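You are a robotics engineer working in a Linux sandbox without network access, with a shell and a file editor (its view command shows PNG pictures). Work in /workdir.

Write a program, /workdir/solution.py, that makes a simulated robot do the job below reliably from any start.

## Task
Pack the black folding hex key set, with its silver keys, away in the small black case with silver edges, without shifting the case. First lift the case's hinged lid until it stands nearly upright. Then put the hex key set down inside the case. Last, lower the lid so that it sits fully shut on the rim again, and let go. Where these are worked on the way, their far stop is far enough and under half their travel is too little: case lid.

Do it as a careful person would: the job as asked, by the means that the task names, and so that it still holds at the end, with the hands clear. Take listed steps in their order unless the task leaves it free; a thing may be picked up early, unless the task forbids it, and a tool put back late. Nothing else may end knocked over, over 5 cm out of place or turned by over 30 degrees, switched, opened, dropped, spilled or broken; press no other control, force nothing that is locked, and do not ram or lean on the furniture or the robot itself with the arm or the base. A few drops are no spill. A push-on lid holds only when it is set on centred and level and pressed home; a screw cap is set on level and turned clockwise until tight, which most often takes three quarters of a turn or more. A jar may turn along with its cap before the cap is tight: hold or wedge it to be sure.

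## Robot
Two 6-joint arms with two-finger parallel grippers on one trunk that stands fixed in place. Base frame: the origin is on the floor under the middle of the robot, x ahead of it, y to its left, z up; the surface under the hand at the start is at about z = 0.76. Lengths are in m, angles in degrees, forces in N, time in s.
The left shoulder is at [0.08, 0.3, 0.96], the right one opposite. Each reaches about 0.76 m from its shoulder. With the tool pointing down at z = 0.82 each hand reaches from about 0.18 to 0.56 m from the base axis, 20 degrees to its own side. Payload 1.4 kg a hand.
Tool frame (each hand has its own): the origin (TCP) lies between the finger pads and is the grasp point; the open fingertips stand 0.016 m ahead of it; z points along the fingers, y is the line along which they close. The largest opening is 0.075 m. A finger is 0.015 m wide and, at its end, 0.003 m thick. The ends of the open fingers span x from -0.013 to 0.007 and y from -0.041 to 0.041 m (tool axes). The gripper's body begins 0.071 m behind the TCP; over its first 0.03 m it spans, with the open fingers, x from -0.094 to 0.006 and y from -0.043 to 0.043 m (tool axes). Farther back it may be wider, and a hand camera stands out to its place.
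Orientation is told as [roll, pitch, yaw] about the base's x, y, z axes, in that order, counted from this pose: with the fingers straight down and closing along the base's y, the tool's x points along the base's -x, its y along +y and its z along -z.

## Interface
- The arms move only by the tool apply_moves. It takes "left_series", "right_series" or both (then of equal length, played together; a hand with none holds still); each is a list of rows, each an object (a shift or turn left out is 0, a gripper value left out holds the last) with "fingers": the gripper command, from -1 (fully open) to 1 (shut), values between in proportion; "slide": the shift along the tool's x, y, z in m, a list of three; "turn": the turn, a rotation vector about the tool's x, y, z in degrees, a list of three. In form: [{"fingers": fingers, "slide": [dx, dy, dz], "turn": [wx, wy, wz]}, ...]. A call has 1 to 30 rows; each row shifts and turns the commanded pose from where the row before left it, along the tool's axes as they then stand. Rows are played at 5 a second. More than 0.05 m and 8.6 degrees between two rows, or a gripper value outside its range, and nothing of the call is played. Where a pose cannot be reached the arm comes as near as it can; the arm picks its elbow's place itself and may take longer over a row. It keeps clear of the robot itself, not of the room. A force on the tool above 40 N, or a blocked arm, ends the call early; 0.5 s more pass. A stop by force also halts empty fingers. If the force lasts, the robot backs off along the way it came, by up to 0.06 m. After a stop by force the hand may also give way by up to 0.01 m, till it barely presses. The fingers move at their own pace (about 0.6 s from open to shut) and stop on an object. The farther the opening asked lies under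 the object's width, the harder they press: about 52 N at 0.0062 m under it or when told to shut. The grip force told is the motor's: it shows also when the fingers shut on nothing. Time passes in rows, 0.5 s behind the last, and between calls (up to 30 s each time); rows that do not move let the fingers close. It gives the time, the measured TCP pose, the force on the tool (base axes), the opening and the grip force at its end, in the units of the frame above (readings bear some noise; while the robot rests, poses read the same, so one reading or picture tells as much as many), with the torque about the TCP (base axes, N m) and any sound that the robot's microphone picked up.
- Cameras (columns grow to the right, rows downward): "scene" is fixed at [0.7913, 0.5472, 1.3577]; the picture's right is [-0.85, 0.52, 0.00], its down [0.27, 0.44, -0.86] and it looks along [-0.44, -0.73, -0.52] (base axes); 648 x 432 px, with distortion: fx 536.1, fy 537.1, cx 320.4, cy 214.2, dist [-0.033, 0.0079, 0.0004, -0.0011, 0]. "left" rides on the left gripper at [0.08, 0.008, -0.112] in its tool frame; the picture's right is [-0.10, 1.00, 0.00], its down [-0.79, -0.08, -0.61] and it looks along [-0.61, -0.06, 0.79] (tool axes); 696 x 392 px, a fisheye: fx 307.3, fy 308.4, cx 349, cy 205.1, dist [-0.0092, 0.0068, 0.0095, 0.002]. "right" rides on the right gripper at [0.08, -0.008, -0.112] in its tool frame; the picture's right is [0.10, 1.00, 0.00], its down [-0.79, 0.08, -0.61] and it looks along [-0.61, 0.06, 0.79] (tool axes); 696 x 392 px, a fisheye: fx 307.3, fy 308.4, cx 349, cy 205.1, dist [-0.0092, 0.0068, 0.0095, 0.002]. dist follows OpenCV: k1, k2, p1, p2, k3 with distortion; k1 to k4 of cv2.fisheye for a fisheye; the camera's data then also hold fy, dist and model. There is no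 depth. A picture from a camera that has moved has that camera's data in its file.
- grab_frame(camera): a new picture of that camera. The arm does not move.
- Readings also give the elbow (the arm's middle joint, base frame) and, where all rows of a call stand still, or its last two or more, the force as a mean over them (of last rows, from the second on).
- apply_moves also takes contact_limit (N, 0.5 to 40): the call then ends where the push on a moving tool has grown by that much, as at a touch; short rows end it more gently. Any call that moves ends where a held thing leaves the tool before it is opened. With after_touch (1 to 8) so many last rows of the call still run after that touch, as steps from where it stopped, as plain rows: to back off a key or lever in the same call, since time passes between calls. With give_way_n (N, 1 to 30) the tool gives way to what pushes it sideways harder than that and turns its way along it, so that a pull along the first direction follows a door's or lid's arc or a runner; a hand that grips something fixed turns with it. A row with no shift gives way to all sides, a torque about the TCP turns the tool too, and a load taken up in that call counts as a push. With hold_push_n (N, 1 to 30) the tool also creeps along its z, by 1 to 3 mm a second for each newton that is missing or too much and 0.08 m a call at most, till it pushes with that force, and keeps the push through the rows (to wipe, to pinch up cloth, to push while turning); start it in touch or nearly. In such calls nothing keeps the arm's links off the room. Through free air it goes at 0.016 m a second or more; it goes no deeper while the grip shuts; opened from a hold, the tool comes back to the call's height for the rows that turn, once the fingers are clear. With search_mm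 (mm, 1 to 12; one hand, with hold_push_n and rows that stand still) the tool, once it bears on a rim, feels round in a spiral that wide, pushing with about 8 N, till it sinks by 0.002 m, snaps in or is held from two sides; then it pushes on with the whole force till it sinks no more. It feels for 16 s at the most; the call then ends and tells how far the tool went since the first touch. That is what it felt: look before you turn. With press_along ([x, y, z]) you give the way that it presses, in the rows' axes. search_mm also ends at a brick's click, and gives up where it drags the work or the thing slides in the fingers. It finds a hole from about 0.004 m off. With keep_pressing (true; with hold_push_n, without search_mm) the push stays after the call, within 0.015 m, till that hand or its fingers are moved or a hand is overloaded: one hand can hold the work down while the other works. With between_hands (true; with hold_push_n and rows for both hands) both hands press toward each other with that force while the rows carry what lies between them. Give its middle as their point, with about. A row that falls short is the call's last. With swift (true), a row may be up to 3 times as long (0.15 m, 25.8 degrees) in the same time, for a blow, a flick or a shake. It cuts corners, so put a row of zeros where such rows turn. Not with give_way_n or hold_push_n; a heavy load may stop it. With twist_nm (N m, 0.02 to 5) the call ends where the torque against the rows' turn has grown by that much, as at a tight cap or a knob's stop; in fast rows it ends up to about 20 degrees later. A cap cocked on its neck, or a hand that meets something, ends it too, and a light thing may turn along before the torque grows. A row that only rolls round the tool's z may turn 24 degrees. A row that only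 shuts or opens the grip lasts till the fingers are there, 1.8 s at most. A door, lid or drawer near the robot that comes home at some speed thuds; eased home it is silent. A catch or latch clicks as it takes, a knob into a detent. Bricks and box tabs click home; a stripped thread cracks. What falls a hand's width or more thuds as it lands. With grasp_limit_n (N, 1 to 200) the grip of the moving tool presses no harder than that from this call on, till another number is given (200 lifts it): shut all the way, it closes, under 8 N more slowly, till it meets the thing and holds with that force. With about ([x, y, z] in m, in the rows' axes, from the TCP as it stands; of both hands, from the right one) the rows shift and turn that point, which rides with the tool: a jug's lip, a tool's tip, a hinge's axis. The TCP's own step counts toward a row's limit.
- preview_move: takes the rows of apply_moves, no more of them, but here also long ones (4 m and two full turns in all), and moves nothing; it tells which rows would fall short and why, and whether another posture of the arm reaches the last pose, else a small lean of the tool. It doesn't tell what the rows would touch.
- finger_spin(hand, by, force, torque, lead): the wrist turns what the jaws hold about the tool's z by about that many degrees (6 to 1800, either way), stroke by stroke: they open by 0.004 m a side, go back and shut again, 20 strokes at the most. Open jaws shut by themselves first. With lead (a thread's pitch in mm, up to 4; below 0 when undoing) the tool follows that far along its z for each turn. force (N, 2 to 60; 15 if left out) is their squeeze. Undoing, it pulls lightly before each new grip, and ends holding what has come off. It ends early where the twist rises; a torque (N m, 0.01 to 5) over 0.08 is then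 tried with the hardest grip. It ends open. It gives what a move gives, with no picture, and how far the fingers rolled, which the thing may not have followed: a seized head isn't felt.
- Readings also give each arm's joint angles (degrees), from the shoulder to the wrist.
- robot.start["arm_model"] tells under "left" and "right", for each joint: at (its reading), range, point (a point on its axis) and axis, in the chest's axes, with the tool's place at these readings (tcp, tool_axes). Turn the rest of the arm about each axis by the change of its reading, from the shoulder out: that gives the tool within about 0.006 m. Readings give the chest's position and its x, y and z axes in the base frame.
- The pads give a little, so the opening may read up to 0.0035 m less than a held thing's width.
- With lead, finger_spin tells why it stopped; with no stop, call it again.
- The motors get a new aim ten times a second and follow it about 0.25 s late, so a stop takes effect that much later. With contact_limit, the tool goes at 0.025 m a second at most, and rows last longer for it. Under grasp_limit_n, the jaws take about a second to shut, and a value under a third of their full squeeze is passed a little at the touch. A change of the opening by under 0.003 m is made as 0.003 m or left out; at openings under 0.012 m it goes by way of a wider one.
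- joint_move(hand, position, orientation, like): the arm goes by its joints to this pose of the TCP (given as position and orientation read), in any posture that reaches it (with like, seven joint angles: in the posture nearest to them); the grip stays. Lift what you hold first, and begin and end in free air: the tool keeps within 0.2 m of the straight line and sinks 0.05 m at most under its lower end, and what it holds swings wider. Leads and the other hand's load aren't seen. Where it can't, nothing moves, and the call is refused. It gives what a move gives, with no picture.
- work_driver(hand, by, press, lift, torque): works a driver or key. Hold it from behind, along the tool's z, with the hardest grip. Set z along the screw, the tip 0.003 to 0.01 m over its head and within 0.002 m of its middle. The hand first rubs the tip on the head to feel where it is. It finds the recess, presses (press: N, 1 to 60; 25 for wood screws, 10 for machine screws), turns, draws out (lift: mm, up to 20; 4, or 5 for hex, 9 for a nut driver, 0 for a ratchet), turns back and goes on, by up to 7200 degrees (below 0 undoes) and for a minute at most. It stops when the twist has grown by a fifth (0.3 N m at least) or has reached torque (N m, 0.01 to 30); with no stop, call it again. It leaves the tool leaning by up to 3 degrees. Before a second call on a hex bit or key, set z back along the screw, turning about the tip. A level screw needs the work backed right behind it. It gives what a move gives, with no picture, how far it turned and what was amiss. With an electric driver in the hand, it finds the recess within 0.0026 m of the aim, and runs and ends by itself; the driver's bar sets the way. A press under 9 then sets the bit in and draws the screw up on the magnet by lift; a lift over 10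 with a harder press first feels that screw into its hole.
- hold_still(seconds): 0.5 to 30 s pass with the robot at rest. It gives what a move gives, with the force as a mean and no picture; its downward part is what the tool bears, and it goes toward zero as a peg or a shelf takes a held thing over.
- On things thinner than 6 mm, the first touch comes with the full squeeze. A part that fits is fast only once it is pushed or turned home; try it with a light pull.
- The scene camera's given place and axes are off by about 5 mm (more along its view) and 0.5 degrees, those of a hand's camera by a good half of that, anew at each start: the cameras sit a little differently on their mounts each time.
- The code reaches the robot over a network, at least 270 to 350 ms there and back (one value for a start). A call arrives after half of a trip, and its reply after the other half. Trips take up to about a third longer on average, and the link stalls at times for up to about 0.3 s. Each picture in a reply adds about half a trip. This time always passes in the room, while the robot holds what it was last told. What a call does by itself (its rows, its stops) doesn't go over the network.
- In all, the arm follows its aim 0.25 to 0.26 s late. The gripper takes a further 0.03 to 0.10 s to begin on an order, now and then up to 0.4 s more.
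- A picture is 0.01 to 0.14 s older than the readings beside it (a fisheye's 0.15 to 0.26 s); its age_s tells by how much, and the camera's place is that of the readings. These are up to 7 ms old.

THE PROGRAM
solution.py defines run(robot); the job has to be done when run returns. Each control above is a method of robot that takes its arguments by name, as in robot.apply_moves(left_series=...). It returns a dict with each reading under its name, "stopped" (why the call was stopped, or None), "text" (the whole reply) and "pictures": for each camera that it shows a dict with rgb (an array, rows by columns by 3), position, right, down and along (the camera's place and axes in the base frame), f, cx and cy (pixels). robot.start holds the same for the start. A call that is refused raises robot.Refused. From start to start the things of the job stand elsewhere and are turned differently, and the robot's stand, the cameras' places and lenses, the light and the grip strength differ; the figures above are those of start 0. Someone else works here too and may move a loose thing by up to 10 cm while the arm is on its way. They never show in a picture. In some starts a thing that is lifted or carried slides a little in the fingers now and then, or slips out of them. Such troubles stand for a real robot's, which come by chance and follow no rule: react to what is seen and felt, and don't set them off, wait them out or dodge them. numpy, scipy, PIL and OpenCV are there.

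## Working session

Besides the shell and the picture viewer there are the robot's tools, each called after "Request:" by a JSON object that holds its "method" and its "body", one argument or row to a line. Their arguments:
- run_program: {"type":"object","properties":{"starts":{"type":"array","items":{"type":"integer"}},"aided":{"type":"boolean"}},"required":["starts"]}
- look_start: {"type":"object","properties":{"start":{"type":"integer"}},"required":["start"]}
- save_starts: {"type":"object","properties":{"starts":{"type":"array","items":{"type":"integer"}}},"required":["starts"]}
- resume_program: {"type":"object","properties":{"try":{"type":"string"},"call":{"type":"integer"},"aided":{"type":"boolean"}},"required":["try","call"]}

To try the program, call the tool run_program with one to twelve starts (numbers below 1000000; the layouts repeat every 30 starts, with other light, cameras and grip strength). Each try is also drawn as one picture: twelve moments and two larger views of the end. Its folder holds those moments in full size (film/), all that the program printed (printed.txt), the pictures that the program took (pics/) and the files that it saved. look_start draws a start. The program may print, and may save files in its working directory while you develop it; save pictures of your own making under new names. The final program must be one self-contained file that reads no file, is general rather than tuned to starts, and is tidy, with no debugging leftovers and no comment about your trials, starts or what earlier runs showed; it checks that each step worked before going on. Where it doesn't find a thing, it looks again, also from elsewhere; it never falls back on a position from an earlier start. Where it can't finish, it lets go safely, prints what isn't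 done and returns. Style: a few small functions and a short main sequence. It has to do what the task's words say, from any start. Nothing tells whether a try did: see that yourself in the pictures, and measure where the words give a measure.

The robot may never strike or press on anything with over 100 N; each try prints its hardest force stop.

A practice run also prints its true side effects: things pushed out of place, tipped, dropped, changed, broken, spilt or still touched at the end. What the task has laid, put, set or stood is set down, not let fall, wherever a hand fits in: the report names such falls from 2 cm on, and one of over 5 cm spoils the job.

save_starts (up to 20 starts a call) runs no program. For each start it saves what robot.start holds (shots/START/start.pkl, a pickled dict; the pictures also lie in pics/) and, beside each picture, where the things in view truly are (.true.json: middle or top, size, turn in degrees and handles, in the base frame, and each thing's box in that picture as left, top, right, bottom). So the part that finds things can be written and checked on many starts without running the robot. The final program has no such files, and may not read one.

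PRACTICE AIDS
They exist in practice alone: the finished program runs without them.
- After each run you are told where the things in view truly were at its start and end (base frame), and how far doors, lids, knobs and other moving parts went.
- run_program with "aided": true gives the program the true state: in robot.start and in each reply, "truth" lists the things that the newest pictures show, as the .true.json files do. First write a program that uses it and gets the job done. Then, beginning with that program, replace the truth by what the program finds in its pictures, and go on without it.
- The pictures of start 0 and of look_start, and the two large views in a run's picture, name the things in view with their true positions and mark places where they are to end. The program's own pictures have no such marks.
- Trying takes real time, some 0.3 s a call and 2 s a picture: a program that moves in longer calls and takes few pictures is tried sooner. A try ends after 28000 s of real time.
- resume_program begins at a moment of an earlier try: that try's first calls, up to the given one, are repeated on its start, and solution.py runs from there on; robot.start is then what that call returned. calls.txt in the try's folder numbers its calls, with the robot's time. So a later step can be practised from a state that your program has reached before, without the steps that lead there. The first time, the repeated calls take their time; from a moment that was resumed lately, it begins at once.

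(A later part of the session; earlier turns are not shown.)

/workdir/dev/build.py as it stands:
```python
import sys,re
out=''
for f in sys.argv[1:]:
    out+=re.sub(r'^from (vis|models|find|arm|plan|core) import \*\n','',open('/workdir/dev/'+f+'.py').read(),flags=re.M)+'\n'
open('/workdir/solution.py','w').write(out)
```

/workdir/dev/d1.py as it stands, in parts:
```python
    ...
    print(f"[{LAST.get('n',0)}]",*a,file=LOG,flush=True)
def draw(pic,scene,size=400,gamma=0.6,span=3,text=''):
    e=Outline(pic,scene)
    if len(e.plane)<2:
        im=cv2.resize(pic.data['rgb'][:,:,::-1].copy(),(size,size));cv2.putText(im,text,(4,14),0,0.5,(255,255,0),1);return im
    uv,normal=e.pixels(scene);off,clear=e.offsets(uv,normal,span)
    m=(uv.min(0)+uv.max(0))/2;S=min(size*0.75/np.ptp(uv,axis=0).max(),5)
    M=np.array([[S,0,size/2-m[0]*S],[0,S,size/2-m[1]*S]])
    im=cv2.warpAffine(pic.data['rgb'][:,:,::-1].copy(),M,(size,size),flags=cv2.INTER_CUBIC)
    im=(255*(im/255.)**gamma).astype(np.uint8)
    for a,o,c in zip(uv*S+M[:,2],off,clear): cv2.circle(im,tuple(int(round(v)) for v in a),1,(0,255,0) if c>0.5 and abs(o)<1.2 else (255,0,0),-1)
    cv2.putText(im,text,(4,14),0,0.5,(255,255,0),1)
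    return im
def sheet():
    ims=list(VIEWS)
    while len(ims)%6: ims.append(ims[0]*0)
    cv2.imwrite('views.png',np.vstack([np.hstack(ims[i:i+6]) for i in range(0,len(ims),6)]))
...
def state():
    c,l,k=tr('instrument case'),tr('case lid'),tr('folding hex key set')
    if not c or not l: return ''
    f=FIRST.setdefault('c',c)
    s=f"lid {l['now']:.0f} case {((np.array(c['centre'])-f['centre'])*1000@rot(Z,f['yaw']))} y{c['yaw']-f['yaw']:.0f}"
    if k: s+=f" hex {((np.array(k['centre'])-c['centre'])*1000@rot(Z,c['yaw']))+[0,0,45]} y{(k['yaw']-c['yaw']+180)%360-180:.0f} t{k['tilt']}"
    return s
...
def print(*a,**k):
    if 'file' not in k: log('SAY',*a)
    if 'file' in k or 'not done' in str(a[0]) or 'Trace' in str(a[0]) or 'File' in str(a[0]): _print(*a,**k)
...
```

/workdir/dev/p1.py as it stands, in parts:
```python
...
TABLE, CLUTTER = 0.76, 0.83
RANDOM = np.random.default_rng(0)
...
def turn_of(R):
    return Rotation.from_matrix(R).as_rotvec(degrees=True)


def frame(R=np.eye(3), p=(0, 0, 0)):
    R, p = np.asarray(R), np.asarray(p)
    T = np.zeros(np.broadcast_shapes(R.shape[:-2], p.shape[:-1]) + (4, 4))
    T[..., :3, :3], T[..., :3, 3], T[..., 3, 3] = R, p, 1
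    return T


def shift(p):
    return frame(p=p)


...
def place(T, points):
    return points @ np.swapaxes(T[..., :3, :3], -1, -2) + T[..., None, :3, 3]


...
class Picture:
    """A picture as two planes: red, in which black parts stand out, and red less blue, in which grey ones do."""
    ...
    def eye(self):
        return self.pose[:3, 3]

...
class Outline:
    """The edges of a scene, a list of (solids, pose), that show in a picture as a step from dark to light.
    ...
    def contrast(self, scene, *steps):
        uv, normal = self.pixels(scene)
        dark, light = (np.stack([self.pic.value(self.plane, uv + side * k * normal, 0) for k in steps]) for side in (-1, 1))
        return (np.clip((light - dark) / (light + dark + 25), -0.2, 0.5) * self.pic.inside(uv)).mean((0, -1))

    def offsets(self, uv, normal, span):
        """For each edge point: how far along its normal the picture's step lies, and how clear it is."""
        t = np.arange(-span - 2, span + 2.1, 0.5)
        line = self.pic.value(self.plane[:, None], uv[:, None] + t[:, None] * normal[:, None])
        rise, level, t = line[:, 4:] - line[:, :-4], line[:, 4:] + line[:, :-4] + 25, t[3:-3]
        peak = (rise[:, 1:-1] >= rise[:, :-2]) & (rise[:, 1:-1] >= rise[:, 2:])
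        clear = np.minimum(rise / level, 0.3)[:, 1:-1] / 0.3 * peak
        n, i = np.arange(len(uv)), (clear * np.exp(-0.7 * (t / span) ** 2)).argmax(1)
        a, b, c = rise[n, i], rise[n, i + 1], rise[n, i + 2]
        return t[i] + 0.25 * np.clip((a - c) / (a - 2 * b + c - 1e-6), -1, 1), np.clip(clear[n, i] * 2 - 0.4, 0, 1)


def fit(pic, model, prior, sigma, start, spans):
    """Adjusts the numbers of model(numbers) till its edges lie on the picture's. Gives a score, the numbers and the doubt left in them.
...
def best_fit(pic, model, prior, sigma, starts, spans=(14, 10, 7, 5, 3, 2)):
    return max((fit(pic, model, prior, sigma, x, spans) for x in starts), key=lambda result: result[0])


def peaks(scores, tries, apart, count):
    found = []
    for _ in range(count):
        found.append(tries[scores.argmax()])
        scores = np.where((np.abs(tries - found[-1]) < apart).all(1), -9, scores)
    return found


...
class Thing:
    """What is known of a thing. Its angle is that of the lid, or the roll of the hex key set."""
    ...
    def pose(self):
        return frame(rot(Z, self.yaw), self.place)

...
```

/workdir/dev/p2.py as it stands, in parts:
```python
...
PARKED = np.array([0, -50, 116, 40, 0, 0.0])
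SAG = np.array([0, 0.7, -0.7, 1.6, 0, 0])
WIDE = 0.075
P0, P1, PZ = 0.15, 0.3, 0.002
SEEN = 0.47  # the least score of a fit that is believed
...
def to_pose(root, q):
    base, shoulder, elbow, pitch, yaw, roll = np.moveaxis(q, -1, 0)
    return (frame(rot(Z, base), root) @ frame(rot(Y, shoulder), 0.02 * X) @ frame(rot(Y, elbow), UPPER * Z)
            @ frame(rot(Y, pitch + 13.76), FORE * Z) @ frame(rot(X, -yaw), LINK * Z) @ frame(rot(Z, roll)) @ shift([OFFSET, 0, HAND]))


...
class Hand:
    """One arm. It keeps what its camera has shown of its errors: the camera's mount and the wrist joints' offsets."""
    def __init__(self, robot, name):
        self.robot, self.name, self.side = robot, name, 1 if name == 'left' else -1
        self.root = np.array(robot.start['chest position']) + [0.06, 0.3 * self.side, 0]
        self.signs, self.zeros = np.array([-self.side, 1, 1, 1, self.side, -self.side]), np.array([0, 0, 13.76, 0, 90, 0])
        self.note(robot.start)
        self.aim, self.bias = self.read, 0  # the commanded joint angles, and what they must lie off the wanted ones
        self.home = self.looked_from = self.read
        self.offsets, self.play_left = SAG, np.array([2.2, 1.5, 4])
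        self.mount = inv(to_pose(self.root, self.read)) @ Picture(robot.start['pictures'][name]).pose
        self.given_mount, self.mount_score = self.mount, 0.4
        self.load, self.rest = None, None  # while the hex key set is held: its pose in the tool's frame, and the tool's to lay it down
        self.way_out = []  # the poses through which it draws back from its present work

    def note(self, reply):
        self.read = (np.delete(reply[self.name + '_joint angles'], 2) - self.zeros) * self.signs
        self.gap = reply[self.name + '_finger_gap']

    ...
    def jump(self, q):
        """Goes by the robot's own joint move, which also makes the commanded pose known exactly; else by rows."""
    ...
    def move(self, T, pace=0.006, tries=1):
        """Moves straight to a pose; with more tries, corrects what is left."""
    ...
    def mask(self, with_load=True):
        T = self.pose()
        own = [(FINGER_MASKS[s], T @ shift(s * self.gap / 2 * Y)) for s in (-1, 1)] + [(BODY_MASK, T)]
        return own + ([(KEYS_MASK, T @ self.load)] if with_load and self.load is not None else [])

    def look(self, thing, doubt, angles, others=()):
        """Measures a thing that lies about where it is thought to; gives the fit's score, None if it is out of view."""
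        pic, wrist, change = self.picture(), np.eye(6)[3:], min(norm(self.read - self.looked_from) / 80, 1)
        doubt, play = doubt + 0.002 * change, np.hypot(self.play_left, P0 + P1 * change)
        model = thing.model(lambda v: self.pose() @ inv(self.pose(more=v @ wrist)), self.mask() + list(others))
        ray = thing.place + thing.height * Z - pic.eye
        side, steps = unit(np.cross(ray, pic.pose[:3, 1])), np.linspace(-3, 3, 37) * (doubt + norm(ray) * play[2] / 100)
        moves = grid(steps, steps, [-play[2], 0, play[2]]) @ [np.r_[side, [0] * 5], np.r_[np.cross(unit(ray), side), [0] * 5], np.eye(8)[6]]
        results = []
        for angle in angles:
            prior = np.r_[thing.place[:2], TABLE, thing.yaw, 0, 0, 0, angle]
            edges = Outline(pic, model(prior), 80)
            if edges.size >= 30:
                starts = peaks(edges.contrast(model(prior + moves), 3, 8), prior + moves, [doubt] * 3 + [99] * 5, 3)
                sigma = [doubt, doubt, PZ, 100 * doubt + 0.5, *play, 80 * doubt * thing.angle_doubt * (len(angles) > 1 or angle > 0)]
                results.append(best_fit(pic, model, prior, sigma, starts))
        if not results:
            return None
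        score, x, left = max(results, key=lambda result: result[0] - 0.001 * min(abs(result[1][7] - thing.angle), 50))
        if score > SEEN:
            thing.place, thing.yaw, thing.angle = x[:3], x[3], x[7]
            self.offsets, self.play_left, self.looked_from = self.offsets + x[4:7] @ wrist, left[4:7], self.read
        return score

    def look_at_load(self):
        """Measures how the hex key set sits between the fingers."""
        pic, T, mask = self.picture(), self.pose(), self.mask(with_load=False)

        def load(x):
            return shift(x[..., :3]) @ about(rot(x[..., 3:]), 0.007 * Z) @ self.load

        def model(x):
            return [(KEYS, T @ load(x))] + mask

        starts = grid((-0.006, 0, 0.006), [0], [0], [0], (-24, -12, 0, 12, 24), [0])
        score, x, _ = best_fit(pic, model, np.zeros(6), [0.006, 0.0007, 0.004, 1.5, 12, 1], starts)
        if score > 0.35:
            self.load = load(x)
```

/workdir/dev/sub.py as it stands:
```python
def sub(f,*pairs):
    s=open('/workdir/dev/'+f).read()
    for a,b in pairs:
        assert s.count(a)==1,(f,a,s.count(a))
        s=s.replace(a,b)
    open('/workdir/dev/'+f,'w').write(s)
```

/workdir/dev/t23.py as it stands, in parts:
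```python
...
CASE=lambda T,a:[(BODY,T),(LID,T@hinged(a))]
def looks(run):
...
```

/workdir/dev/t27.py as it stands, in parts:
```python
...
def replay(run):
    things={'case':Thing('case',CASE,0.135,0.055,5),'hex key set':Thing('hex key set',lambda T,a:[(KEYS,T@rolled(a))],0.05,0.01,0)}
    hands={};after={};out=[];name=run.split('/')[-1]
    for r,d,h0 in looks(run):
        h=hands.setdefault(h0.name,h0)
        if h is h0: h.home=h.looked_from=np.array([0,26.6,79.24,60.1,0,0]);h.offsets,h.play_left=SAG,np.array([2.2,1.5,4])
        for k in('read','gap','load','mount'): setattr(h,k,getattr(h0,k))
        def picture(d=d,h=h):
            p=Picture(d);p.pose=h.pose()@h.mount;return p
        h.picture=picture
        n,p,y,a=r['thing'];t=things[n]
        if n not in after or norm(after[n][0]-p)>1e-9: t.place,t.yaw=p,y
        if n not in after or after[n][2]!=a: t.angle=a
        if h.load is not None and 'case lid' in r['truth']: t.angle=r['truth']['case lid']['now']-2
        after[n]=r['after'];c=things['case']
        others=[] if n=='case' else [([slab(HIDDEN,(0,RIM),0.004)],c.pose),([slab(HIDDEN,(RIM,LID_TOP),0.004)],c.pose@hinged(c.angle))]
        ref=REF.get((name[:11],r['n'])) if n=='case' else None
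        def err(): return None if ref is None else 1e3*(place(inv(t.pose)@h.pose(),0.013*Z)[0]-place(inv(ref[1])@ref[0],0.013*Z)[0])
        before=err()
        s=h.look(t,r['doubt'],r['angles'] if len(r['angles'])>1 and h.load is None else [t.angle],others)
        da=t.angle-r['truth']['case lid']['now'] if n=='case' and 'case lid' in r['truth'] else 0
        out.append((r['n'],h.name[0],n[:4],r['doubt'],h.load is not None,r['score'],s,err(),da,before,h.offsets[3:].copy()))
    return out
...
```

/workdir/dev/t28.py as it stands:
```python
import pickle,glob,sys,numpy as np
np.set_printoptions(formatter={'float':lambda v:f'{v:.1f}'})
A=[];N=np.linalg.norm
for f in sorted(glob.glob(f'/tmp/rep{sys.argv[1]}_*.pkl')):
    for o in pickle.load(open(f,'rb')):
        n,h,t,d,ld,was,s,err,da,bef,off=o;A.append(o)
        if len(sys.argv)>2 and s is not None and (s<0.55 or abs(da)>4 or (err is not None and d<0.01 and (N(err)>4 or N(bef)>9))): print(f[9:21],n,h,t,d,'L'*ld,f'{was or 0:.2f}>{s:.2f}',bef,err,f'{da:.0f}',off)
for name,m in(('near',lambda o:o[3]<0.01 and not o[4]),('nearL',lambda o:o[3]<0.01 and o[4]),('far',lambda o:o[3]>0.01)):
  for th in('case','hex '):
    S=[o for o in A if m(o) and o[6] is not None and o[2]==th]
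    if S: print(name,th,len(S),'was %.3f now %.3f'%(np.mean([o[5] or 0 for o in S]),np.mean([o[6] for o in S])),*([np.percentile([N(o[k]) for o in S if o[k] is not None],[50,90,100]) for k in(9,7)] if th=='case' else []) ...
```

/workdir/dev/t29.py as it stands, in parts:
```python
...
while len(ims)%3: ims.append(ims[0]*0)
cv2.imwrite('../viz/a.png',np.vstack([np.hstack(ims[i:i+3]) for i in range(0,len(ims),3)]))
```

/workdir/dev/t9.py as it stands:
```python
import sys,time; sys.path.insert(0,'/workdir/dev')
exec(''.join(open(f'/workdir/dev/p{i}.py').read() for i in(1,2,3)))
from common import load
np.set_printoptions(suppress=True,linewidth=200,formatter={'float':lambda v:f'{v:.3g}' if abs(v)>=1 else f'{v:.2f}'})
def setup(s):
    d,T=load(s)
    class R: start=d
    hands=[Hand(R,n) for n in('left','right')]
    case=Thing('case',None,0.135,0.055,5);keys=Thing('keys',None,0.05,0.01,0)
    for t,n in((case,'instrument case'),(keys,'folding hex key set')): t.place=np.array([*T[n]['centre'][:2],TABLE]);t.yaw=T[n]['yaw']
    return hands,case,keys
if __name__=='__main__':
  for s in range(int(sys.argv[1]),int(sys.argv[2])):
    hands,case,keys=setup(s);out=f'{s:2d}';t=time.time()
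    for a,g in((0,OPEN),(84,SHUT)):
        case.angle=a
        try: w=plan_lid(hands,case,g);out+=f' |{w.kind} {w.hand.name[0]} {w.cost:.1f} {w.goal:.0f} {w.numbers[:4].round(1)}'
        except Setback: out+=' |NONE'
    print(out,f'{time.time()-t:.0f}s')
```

View /workdir/viz/a.png

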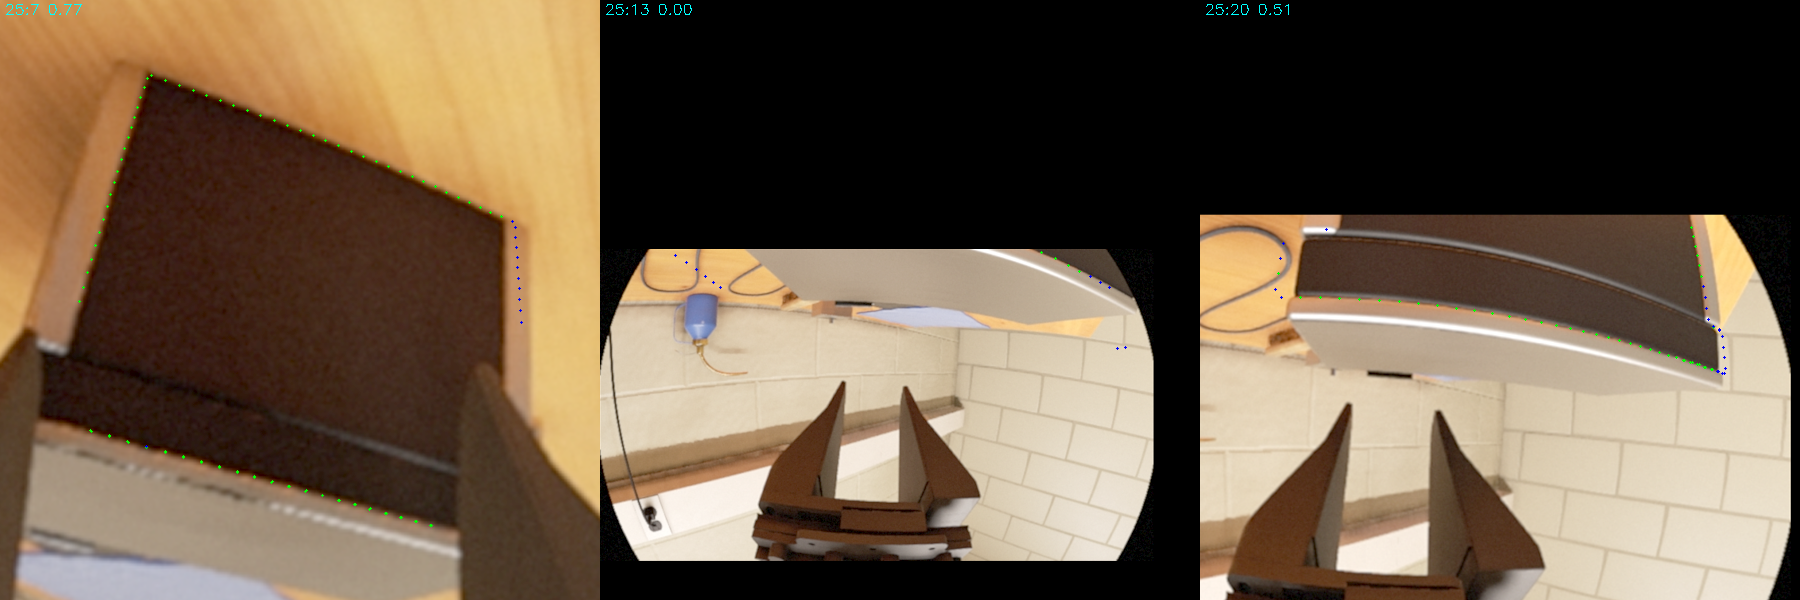

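```bash
cd /workdir/dev; export OMP_NUM_THREADS=1 OPENBLAS_NUM_THREADS=1; python3 - <<'E'
from sub import sub
s=open('p2.py').read();a=s.index("    def look(self, thing");b=s.index("    def look_at_load")
s=s[:a]+'''    def look(self, thing, doubt, angles, others=()):
        """Measures a thing that lies about where it is thought to; gives the fit's score, None if it is out of view."""
        pic, wrist, change = self.picture(), np.eye(6)[3:], min(norm(self.read - self.looked_from) / 80, 1)
        doubt, play = doubt + 0.002 * change, np.hypot(self.play_left, P0 + P1 * change)
        model = thing.model(lambda v: self.pose() @ inv(self.pose(more=v @ wrist)), self.mask() + list(others))
        results = []
        for angle in angles:
            prior = np.r_[thing.place[:2], TABLE, thing.yaw, 0, 0, 0, angle]
            sigma = np.r_[doubt, doubt, PZ, 100 * doubt + 0.5, play, 80 * doubt * thing.angle_doubt * (len(angles) > 1 or angle > 0)]
            edges, tries = Outline(pic, model(prior), 80), RANDOM.normal(prior, 1.8 * sigma, (5000, 8))
            if edges.size >= 30:
                starts = peaks(edges.contrast(model(tries), 3, 8), tries, sigma + 1e-6, 4)
                results += [fit(pic, model, prior, sigma * [PW, PW, 1, 1, 1, 1, 1, 1], x, (14, 10, 7, 5, 3, 2)) for x in starts]
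        if not results:
            return None
        score, x, left = max(results, key=lambda result: result[0] - 0.001 * min(abs(result[1][7] - thing.angle), 50))
        if score > SEEN:
            thing.place, thing.yaw, thing.angle = x[:3], x[3], x[7]
            self.offsets, self.play_left, self.looked_from = self.offsets + x[4:7] @ wrist, left[4:7], self.read
        return score

'''+s[b:]
s=s.replace("results += [fit(pic, model, prior, sigma * [PW, PW, 1, 1, 1, 1, 1, 1], x, (14, 10, 7, 5, 3, 2)) for x in starts]","results.append(best_fit(pic, model, prior, sigma * [PW, PW, 1, 1, 1, 1, 1, 1], starts))")
open('p2.py','w').write(s)
sub('p2.py',("P0, P1, PZ = 0.15, 0.3, 0.002","P0, P1, PZ, PW, PD = 0.3, 0.5, 0.003, 1.5, 60"),("np.array([2.2, 1.5, 4])","np.array([2.6, 1.5, 4])"))
sub('p1.py',("(clear * np.exp(-0.7 * (t / span) ** 2)).argmax(1)","(clear * np.exp(-0.7 * (t / span) ** 2 - line[:, 1:-5] / PD)).argmax(1)"))
sub('t27.py',("[2.2,1.5,4]","[2.6,1.5,4]"),("        s=h.look(","        if r['score'] is not None and n!='case' and r['doubt']>0.01 and r['score']<0.42: continue\n        s=h.look("))
E
rm -f /tmp/rep[a]*; (time python3 t27.py a) 2>&1 | tail -4 & python3 t27.py c PD=1000; wait; python3 t28.py a v; python3 t28.py c
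```

```text
real	6m9.264s
user	5m51.979s
sys	0m12.224s
_017_start0. 51 l case 0.012  0.81>0.68 [1.6 -0.6 -1.2] [-0.8 -12.5 7.4] -6 [0.5 1.4 2.9]
_017_start25 12 r case 0.003  0.11>0.50 None None 0 [8.7 1.1 -1.1]
_017_start25 20 r case 0.003  0.70>0.72 [0.8 -4.5 -7.3] [0.3 -3.0 -3.3] 0 [7.4 0.1 -1.6]
_017_start25 22 r case 0.003  0.72>0.76 [0.8 -2.7 -4.3] [0.6 -2.8 -3.4] 0 [7.0 0.2 -1.7]
_018_start20 11 l case 0.003  0.63>0.72 [5.9 -7.1 0.1] [-1.0 -3.1 -1.6] 0 [0.5 0.4 -4.8]
_018_start20 52 r case 0.003  0.17>0.76 [0.0 0.1 11.3] [-0.4 -0.8 -0.8] -1 [-0.1 0.6 7.5]
_018_start20 194 l case 0.012 L 0.53>0.60 [-2.4 -2.7 -0.2] [4.6 -5.9 -1.3] -4 [1.0 1.6 -5.4]
_018_start20 206 l case 0.012 L 0.00>0.00 [-0.8 -3.2 -0.4] [-0.8 -3.2 -0.4] -2 [0.8 1.7 -5.2]
_018_start20 211 l case 0.012 L 0.24>0.41 [1.9 6.9 -1.7] [1.9 6.9 -1.7] -2 [0.8 1.7 -5.2]
_018_start28 33 l case 0.012  0.94>0.94 [1.4 4.4 -1.0] [-0.9 -1.2 -2.1] 10 [2.1 -1.0 -1.2]
_018_start28 45 r case 0.003  0.67>0.75 [-4.5 0.2 -2.4] [-5.7 1.6 -1.7] 0 [1.9 -0.4 -4.3]
_018_start28 115 r case 0.003 L 0.00>0.78 [-6.7 0.3 1.8] [-3.0 -3.3 2.0] -2 [1.6 -0.0 -4.6]
_018_start28 127 r case 0.003 L 0.34>0.71 [3.0 -0.3 1.5] [-3.5 -4.8 -0.2] -2 [1.7 -0.1 -4.6]
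_018_start6. 57 l case 0.012  0.81>0.70 [-2.8 -0.9 -1.0] [-0.4 -11.3 7.2] -6 [-0.7 -0.3 0.3]
_018_start6. 80 r case 0.003 L 0.65>0.62 [3.4 -0.4 -0.2] [2.0 -4.7 2.4] -3 [-0.7 -1.2 -2.5]
_018_start6. 84 r case 0.003 L 0.70>0.55 [1.8 -4.7 2.5] [2.1 -4.5 2.4] -2 [-0.6 -1.2 -2.5]
_018_start9. 124 r hex  0.003  0.65>0.53 None None 0 [-0.7 0.2 -0.8]
_018_start9. 140 r case 0.003 L 0.50>0.56 [1.4 1.3 0.2] [-1.8 -3.5 1.2] -2 [-1.4 -0.4 -1.0]
_018_start9. 144 r case 0.003 L 0.50>0.53 None None -2 [-1.4 -0.3 -1.0]
_019_start20 11 l case 0.003  0.74>0.78 [3.9 -8.0 -2.2] [-1.7 -3.8 -2.2] 0 [0.6 0.4 -4.6]
_019_start23 36 l case 0.012  0.77>0.81 [-3.1 3.1 -1.5] [0.1 3.9 1.8] 13 [0.2 1.3 2.0]
_019_start25 13 r case 0.003  0.09>0.36 None None 0 [13.3 0.8 -0.9]
_019_start25 125 l case 0.003 L 0.41>0.64 [2.1 -8.3 13.2] [1.2 -2.7 0.1] -1 [4.1 -0.8 1.1]
_019_start25 130 l case 0.012 L 0.69>0.12 [6.4 41.7 -23.5] [6.4 41.7 -23.5] -2 [4.1 -0.8 1.1]
_019_start25 137 l case 0.003 L 0.15>0.60 [5.2 12.2 -3.2] [0.3 -7.0 -0.4] -2 [4.3 -0.2 1.8]
_019_start25 140 l case 0.012 L 0.27>0.26 [68.9 37.5 -0.9] [68.9 37.5 -0.9] -2 [4.3 -0.2 1.8]
_019_start25 152 l case 0.003 L 0.40>0.65 [7.2 4.2 -6.2] [4.9 -4.0 -0.1] -1 [5.1 -0.4 1.4]
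_019_start8. 113 r case 0.012 L 0.84>0.87 None None 4 [-3.5 -1.1 -2.9]
_019_start8. 180 l hex  0.003  0.54>0.46 None None 0 [0.3 0.9 1.1]
_019_start8. 234 l hex  0.003  0.60>0.47 None None 0 [-0.2 1.1 1.0]
_019_start8. 237 l hex  0.003  0.43>0.48 None None 0 [-0.2 1.0 1.1]
near case 81 was 0.683 now 0.753 [2.9 7.1 11.3] [1.0 2.7 6.2]
near hex  44 was 0.649 now 0.682
nearL case 26 was 0.563 now 0.723 [5.6 10.4 15.8] [3.0 5.9 7.0]
far case 106 was 0.780 now 0.783 [4.9 15.5 78.4] [1.9 5.6 78.4]
far hex  24 was 0.742 now 0.740
near case 81 was 0.683 now 0.758 [2.9 6.9 11.3] [1.0 2.4 5.4]
near hex  44 was 0.649 now 0.685
nearL case 27 was 0.564 now 0.751 [3.4 10.5 15.8] [1.7 4.0 7.1]
far case 106 was 0.780 now 0.789 [4.8 15.2 78.4] [2.0 4.5 78.4]
far hex  24 was 0.742 now 0.741
```

```bash
cd /workdir/dev; export OMP_NUM_THREADS=1 OPENBLAS_NUM_THREADS=1; python3 - <<'E'
from sub import sub
sub('p1.py',(" - line[:, 1:-5] / PD)).argmax(1)",")).argmax(1)"))
sub('p2.py',("P0, P1, PZ, PW, PD = 0.3, 0.5, 0.003, 1.5, 60","P0, P1, PZ, PW = 0.3, 0.5, 0.003, 1.5"))
E
cat > t33.py <<'E'
from t23 import *
src=open('d1.py').read();exec(src[src.index('def draw'):src.index('def sheet')])
for r,d,h in looks('../runs/019_start25'):
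    if r['n']==7: break
h.home=np.array([0,26.6,79.24,60.1,0,0]);h.offsets=SAG+[0,0,0,4.5,-.6,-2.3]
c=r['truth']['instrument case'];t=Thing('case',CASE,0.135,0.055,5);t.place=np.array([*c['centre'][:2],TABLE]);t.yaw=c['yaw']
pic=Picture(d);pic.pose=h.pose()@h.mount
model=t.model(lambda v:h.pose()@inv(h.pose(more=v@np.eye(6)[3:])),h.mask())
prior=np.r_[t.place,t.yaw,0,0,0,0];ims=[draw(pic,model(prior),600)]
for sp in((14,10,7,5,3,2),(7,5,3,2)):
    q,x,left=fit(pic,model,prior,[.012,.012,.003,1.7,2,1.5,4,0],prior,sp);print(q,(x-prior)*([1e3]*3+[1]*5),left*([1e3]*3+[1]*5));ims.append(draw(pic,model(x),600))
print(inv(h.given_mount)@h.mount,h.mount_score)
cv2.imwrite('../viz/a.png',np.vstack([np.hstack(ims),cv2.resize(d['rgb'][:,:,::-1],(1800,1013))[:600]]))
E
python3 t33.py
```

```text
0.0727554870537006 [11.2 5.79 -0.09 -0.48 0.77 0.36 -2.63 0.00] [6.19 5.04 3 1.66 1.74 1.22 2.26 0.00]
0.03236047754412577 [1.34 -1.82 -0.00 -0.00 -0.14 0.06 -0.23 0.00] [10.2 8.29 3 1.7 1.88 1.36 3.2 0.00]
[[1 0.00 0.00 0.00]
 [0.00 1 0.00 -0.00]
 [-0.00 -0.00 1.00 0.00]
 [0.00 0.00 0.00 1]] 0.4
```

View /workdir/viz/a.png

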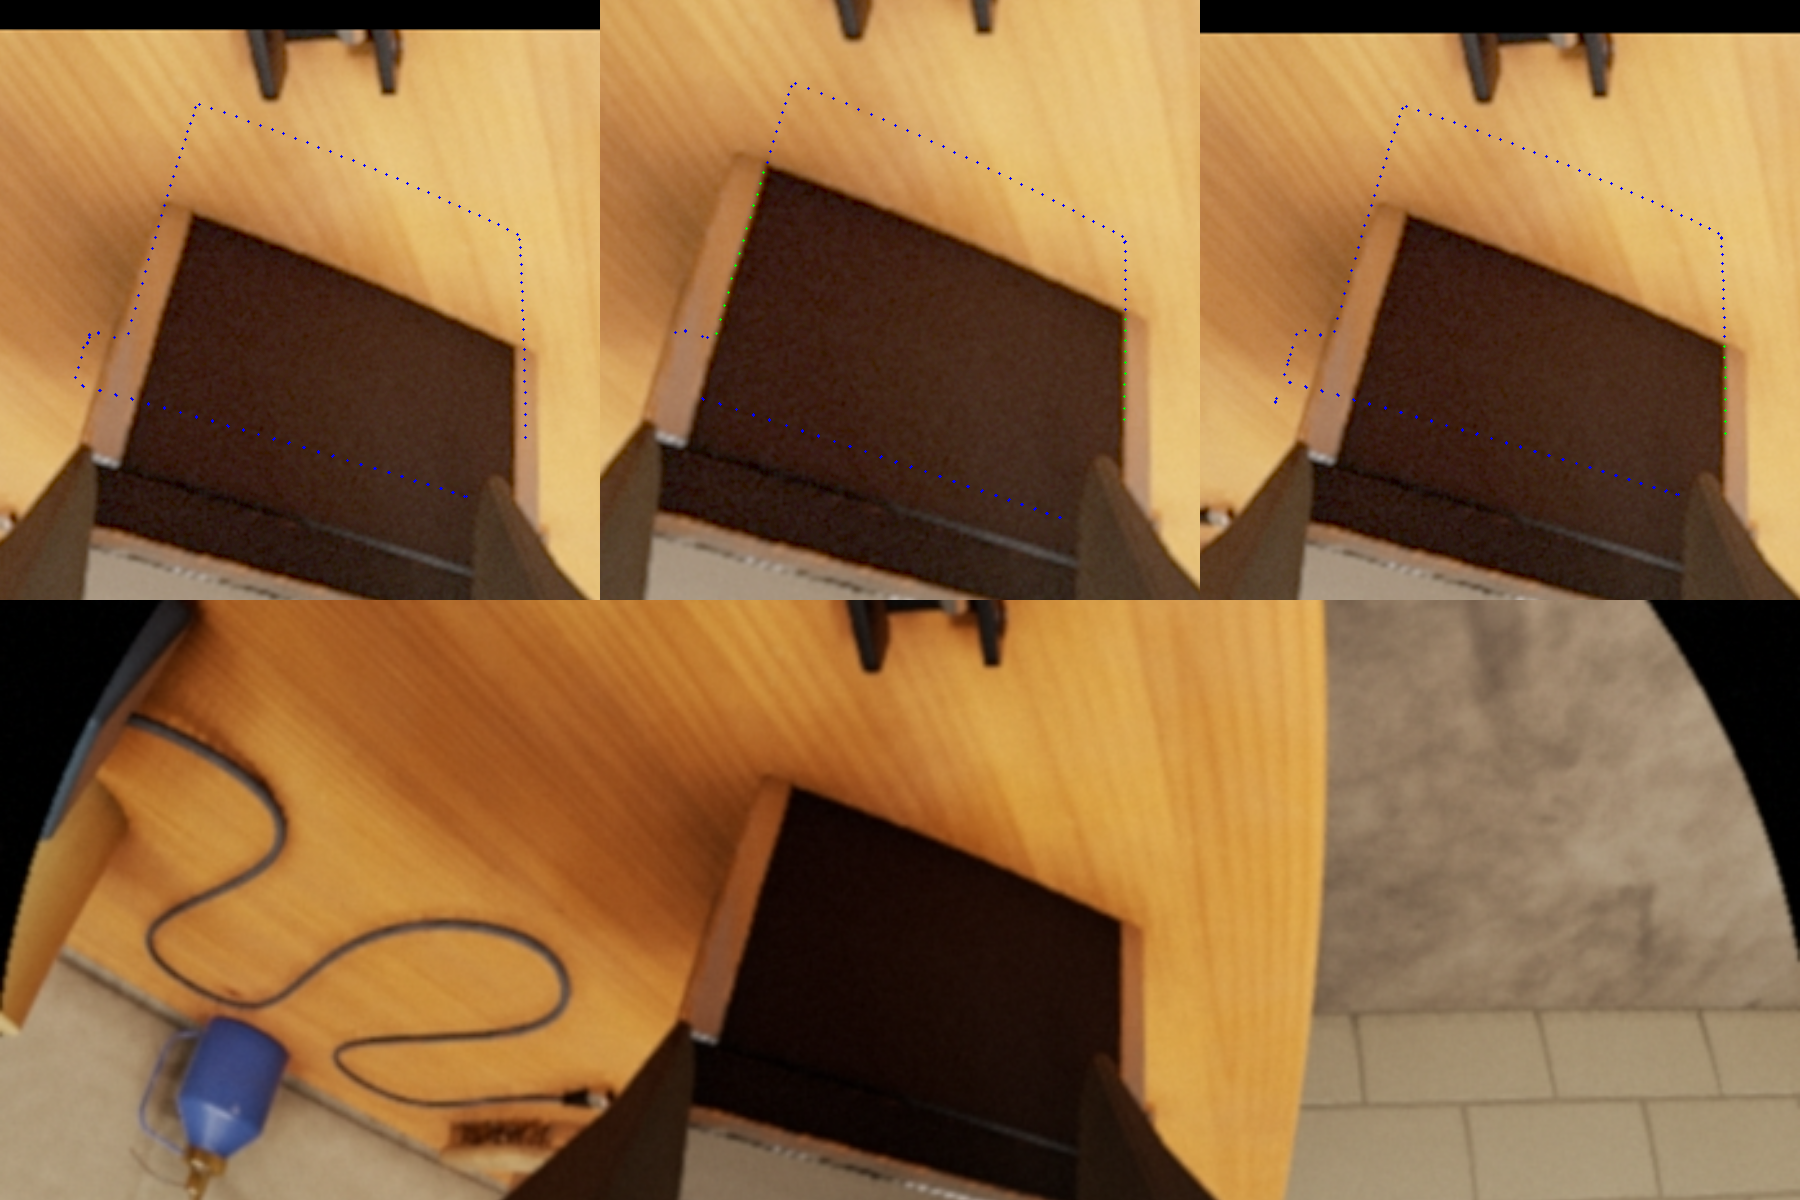

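```bash
cd /workdir/dev; export OMP_NUM_THREADS=1 OPENBLAS_NUM_THREADS=1; cat > t34.py <<'E'
from t23 import *
for run in sorted(glob.glob('../runs/01[789]*')):
    out=[]
    for r in pickle.load(open(run+'/looks.pkl','rb')):
        d=r['data'];h=r['hand'];P=frame(np.stack([d[k] for k in ('right', 'down', 'along')], 1), d['position'])
        D=inv(to_pose(h['root'],h['read'])@h['given_mount'])@P
        e=(norm(D[:3,3])*1e3,norm(turn_of(D[:3,:3])))
        if e[0]>1.5 or e[1]>0.4: out.append(f"{r['n']}:{r['doubt']*1e3:.0f}:{e[0]:.1f}mm/{e[1]:.1f}")
    print(run[8:],d.get('age_s'),len(pickle.load(open(run+'/looks.pkl','rb'))),out)
E
python3 t34.py; sed -n 1,9p ../runs/019_start25/calls.txt | cut -c1-220
```

```text
017_start0 0.248 21 ['38:3:2.4mm/0.2', '40:3:2.3mm/0.1', '51:12:1.9mm/0.2', '105:12:1.6mm/0.3', '117:12:1.8mm/0.3']
017_start25 0.226 29 ['6:12:2.5mm/0.2', '12:3:1.9mm/0.2', '16:12:4.5mm/1.0', '42:12:2.1mm/0.5', '48:3:1.7mm/0.1', '58:3:1.6mm/0.1', '70:12:5.0mm/0.8', '99:12:2.1mm/0.1', '152:12:4.0mm/0.7', '164:12:6.6mm/1.1']
017_start29 0.206 18 ['99:3:1.7mm/0.2', '101:3:1.5mm/0.2', '125:12:2.2mm/0.4']
017_start9 0.188 18 ['85:3:1.7mm/0.2']
018_start20 0.196 42 ['7:12:1.7mm/0.3', '46:12:12.1mm/2.2', '98:12:1.9mm/0.2', '130:3:1.8mm/0.1', '148:12:1.7mm/0.1', '157:3:2.0mm/0.1', '159:3:1.6mm/0.1', '201:3:1.7mm/0.1', '228:3:1.5mm/0.1', '232:3:1.9mm/0.1', '249:12:1.5mm/0.2', '255:3:2.2mm/0.3', '257:3:1.6mm/0.2']
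018_start28 0.226 28 ['7:12:1.7mm/0.1', '13:3:2.2mm/0.2', '15:3:2.3mm/0.2', '33:12:2.0mm/0.2', '60:12:1.0mm/0.6', '69:12:2.2mm/0.3', '137:3:4.6mm/0.8', '189:12:1.8mm/0.5']
018_start6 0.17 18 ['10:12:2.6mm/0.3', '14:3:2.2mm/0.1', '16:3:1.9mm/0.1', '42:3:2.6mm/0.1', '44:3:2.7mm/0.1', '57:12:2.0mm/0.2']
018_start9 0.182 26 []
019_start20 0.174 17 ['7:12:1.5mm/0.2', '11:3:1.6mm/0.2', '13:3:1.7mm/0.2', '29:12:3.0mm/0.5', '56:12:1.8mm/0.1', '104:3:1.7mm/0.1', '106:3:1.8mm/0.2']
019_start23 0.161 19 ['7:12:1.6mm/0.1', '13:3:2.5mm/0.1', '15:3:1.9mm/0.1', '36:12:1.7mm/0.1', '71:12:2.6mm/0.2', '76:3:2.4mm/0.3', '79:3:3.6mm/0.4', '90:12:2.6mm/0.1', '97:3:1.8mm/0.1', '116:12:2.7mm/0.1', '120:3:1.8mm/0.1', '122:3:1.7mm/0.2']
019_start25 0.241 30 ['7:12:5.2mm/0.6', '21:3:2.2mm/0.4', '78:3:2.1mm/0.1', '80:3:2.4mm/0.1', '125:3:2.1mm/0.4', '130:12:4.2mm/0.7', '137:3:5.1mm/0.5', '140:12:2.0mm/0.3', '145:12:2.3mm/0.9', '171:12:2.7mm/1.0', '202:12:0.7mm/0.4']
019_start8 0.226 35 ['13:3:3.6mm/0.3', '15:3:1.7mm/0.1', '37:12:1.9mm/0.2', '40:12:2.1mm/0.1', '48:3:1.6mm/0.1', '50:3:2.4mm/0.2', '67:12:1.9mm/0.1', '113:12:2.0mm/0.2', '129:12:1.5mm/0.1', '137:3:1.7mm/0.2', '152:12:3.0mm/0.3', '173:12:2.1mm/0.2', '187:12:4.6mm/0.6', '194:3:2.4mm/0.1', '212:3:1.5mm/0.2', '229:12:2.3mm/0.2', '234:3:1.8mm/0.2', '237:3:1.5mm/0.1', '243:12:1.6mm/0.2', '251:3:1.7mm/0.1']
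1 1.8 s joint_move
2 3.7 s joint_move
3 4.1 s grab_frame
4 8.8 s grab_frame
5 11.9 s grab_frame
6 18.8 s joint_move
7 19.2 s grab_frame
8 21.8 s apply_moves
9 23.0 s joint_move
```

```bash
cd /workdir/dev; cat > e5.py <<'E'

def run(robot):
    np.set_printoptions(suppress=True,linewidth=200,formatter={'float':lambda v:f'{v:.1f}'})
    h=Hand(robot,'right');f=open('log.txt','w')
    def settle(tag,T=None):
        p=h.pose()[:3,3];o=[]
        for i in range(4):
            h.note(robot.hold_still(seconds=0.5));o.append((h.pose()[:3,3]-p)*1e3)
        print(tag,*o,'' if T is None else (p-T[:3,3])*1e3,file=f,flush=True)
    for q in(PARKED,np.array([34,31,38,40,-12,15.]),np.array([10,10,80,40,12,-60.]),np.array([30,35,45,10,-20,20.])):
        h.jump(q);settle('jump')
        if q is PARKED: continue
        for d in([0,0,-.015],[.012,0,0],[0,.012,-.012],[-.005,0,.02]):
            T=shift(d)@h.pose();h.move(T);settle('move',T)
    r=robot.grab_frame(camera='right');print([k for k in r],file=f)
E
python3 build.py p1 p2 e5
```

```text
(no output)
```

Request:
{"method": "run_program", "body": {
  "starts": [25],
  "aided": true
}}

```text
start 25: the program ran to its end; ended at 116 s after 81 calls; force stops 0; side effects: none; picture: runs/020_start25/film.png
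truly, at the start (base frame, m): case lid middle [0.65, 0.025, 0.861], turned to -0.0 degrees (shut 0.0, open 88.0); folding hex key set middle [0.503, -0.042, 0.77], turned -147.0 degrees; instrument case middle [0.65, 0.025, 0.805], turned 89.0 degrees; mode switch middle [0.526, -0.351, 0.823], slid to 0.0 (shut 0.0, open 0.016); cycle key middle [0.553, -0.321, 0.82], slid to -0.0 (shut 0.0, open 0.003); printed wedge middle [0.383, -0.169, 0.764], turned -135.0 degrees; driver power switch middle [0.556, -0.38, 0.823], slid to 0.0 (shut 0.0, open 0.016); close key middle [0.576, -0.298, 0.82], slid to -0.0 (shut 0.0, open 0.003); steel base plate middle [0.425, -0.456, 0.766], turned -135.0 degrees; claw driver middle [0.573, -0.332, 0.788], turned -135.0 degrees; open key middle [0.6, -0.274, 0.82], slid to -0.0 (shut 0.0, open 0.003); thinnest hex key middle [0.495, -0.057, 0.782], turned to 17.0 degrees (shut 0.0, open 180.0); thin hex key middle [0.496, -0.052, 0.782], turned to 13.0 degrees (shut 0.0, open 180.0); thick hex key middle [0.496, -0.045, 0.781], turned to 9.0 degrees (shut 0.0, open 180.0); thickest hex key middle [0.496, -0.038, 0.779], turned to 3.8 degrees (shut 0.0, open 180.0); wooden test cylinder middle [0.725, -0.378, 0.815], turned -135.0 degrees
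truly, at the end (base frame, m): case lid middle [0.65, 0.025, 0.861], turned to -0.0 degrees (shut 0.0, open 88.0); folding hex key set middle [0.503, -0.042, 0.77], turned -147.0 degrees; instrument case middle [0.65, 0.025, 0.805], turned 89.0 degrees; thin hex key middle [0.496, -0.052, 0.782], turned to 13.0 degrees (shut 0.0, open 180.0); thick hex key middle [0.496, -0.045, 0.781], turned to 9.0 degrees (shut 0.0, open 180.0); thinnest hex key middle [0.495, -0.057, 0.782], turned to 17.0 degrees (shut 0.0, open 180.0); thickest hex key middle [0.496, -0.038, 0.779], turned to 3.8 degrees (shut 0.0, open 180.0); socket middle [0.735, 0.185, 0.774], turned -135.0 degrees; open key middle [0.6, -0.274, 0.82], slid to -0.0 (shut 0.0, open 0.003); close key middle [0.576, -0.298, 0.82], slid to -0.0 (shut 0.0, open 0.003); cycle key middle [0.553, -0.321, 0.82], slid to -0.0 (shut 0.0, open 0.003); motor plug middle [0.92, -0.086, 0.768], turned -135.0 degrees; kitchen scale tare button middle [0.94, 0.071, 0.779], slid to -0.0 (shut 0.0, open 0.002); claw driver middle [0.573, -0.332, 0.788], turned -135.0 degrees; printed wedge middle [0.383, -0.169, 0.764], turned -135.0 degrees; mode switch middle [0.526, -0.351, 0.823], slid to 0.0 (shut 0.0, open 0.016)
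truly, parts that move: case lid turns from 0 (shut) to 88 (open) degrees: -0 at the start, -0 to -0 on the way, -0 at the end; mode switch slides from 0 (shut) to 16 (open) mm: 0 at the start, 0 to 0 on the way, 0 at the end; cycle key slides from 0 (shut) to 3 (open) mm: -0 at the start, -0 to -0 on the way, -0 at the end; driver power switch slides from 0 (shut) to 16 (open) mm: 0 at the start, 0 to 0 on the way, 0 at the end; close key slides from 0 (shut) to 3 (open) mm: -0 at the start, -0 to -0 on the way, -0 at the end; open key slides from 0 (shut) to 3 (open) mm: -0 at the start, -0 to -0 on the way, -0 at the end; thinnest hex key turns from 0 (shut) to 180 (open) degrees: 17 at the start, 17 to 17 on the way, 17 at the end; thin hex key turns from 0 (shut) to 180 (open) degrees: 13 at the start, 13 to 13 on the way, 13 at the end
```

```bash
cd /workdir; cat runs/020_start25/log.txt
```

```text
jump [0.9 -0.3 1.0] [0.9 -0.3 1.0] [0.8 -0.3 0.2] [0.8 -0.3 0.2] 
jump [-1.8 -0.0 6.4] [-1.8 -0.0 6.4] [-1.8 -0.0 6.4] [-1.6 0.1 5.4] 
move [0.0 0.0 0.0] [-0.1 -0.1 -0.7] [-0.1 -0.1 -0.7] [-0.1 -0.1 -0.7] [-0.8 -0.5 -2.1]
move [0.0 0.0 0.0] [0.2 0.1 -1.0] [0.2 0.1 -1.0] [0.2 0.1 -1.0] [-0.1 1.5 0.4]
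move [0.0 0.0 0.0] [0.0 0.0 0.0] [-0.1 -0.1 -0.7] [-0.1 -0.1 -0.7] [0.3 -1.2 0.5]
move [0.0 0.0 0.0] [0.0 0.0 0.0] [0.1 0.1 0.7] [0.1 0.1 0.7] [-0.5 0.2 -0.1]
jump [-0.4 -0.1 -0.6] [-0.2 -0.8 -0.6] [-0.2 -0.8 -0.6] [-0.2 -0.8 -0.6] 
move [0.4 0.1 0.2] [0.4 0.1 0.2] [0.4 0.1 -0.5] [0.4 0.1 -0.5] [0.0 0.5 2.2]
move [0.0 0.0 0.0] [0.0 0.0 0.0] [0.0 0.0 -0.8] [0.6 -0.7 -0.1] [-1.2 1.4 -1.8]
move [-0.3 0.2 -1.0] [-0.3 0.2 -1.0] [-0.3 0.2 -1.0] [-0.3 0.2 -1.0] [1.2 -2.1 0.6]
move [0.0 0.0 0.0] [0.4 0.1 0.6] [0.4 0.1 0.6] [0.4 0.1 0.6] [0.7 0.8 -3.2]
jump [-0.1 1.2 0.5] [-0.1 1.2 0.5] [-0.1 1.2 0.5] [0.0 1.3 1.4] 
move [0.0 0.0 0.0] [-0.1 -0.1 -0.8] [0.0 0.0 -0.4] [0.0 0.0 -0.4] [-0.1 1.2 -2.8]
move [-0.1 0.3 -0.0] [-0.1 0.3 -0.0] [-0.1 0.3 -0.0] [0.0 0.3 0.8] [0.2 0.3 0.6]
move [0.2 0.1 -1.1] [0.2 0.1 -1.1] [0.2 0.1 -1.1] [0.2 0.1 -1.1] [-0.6 -1.4 -0.0]
move [0.0 0.0 0.0] [0.0 0.0 0.0] [0.0 0.0 0.0] [0.1 0.1 0.8] [0.5 -1.2 0.9]
['stopped', 'text', 'taken', 'truth', 'pictures']
```

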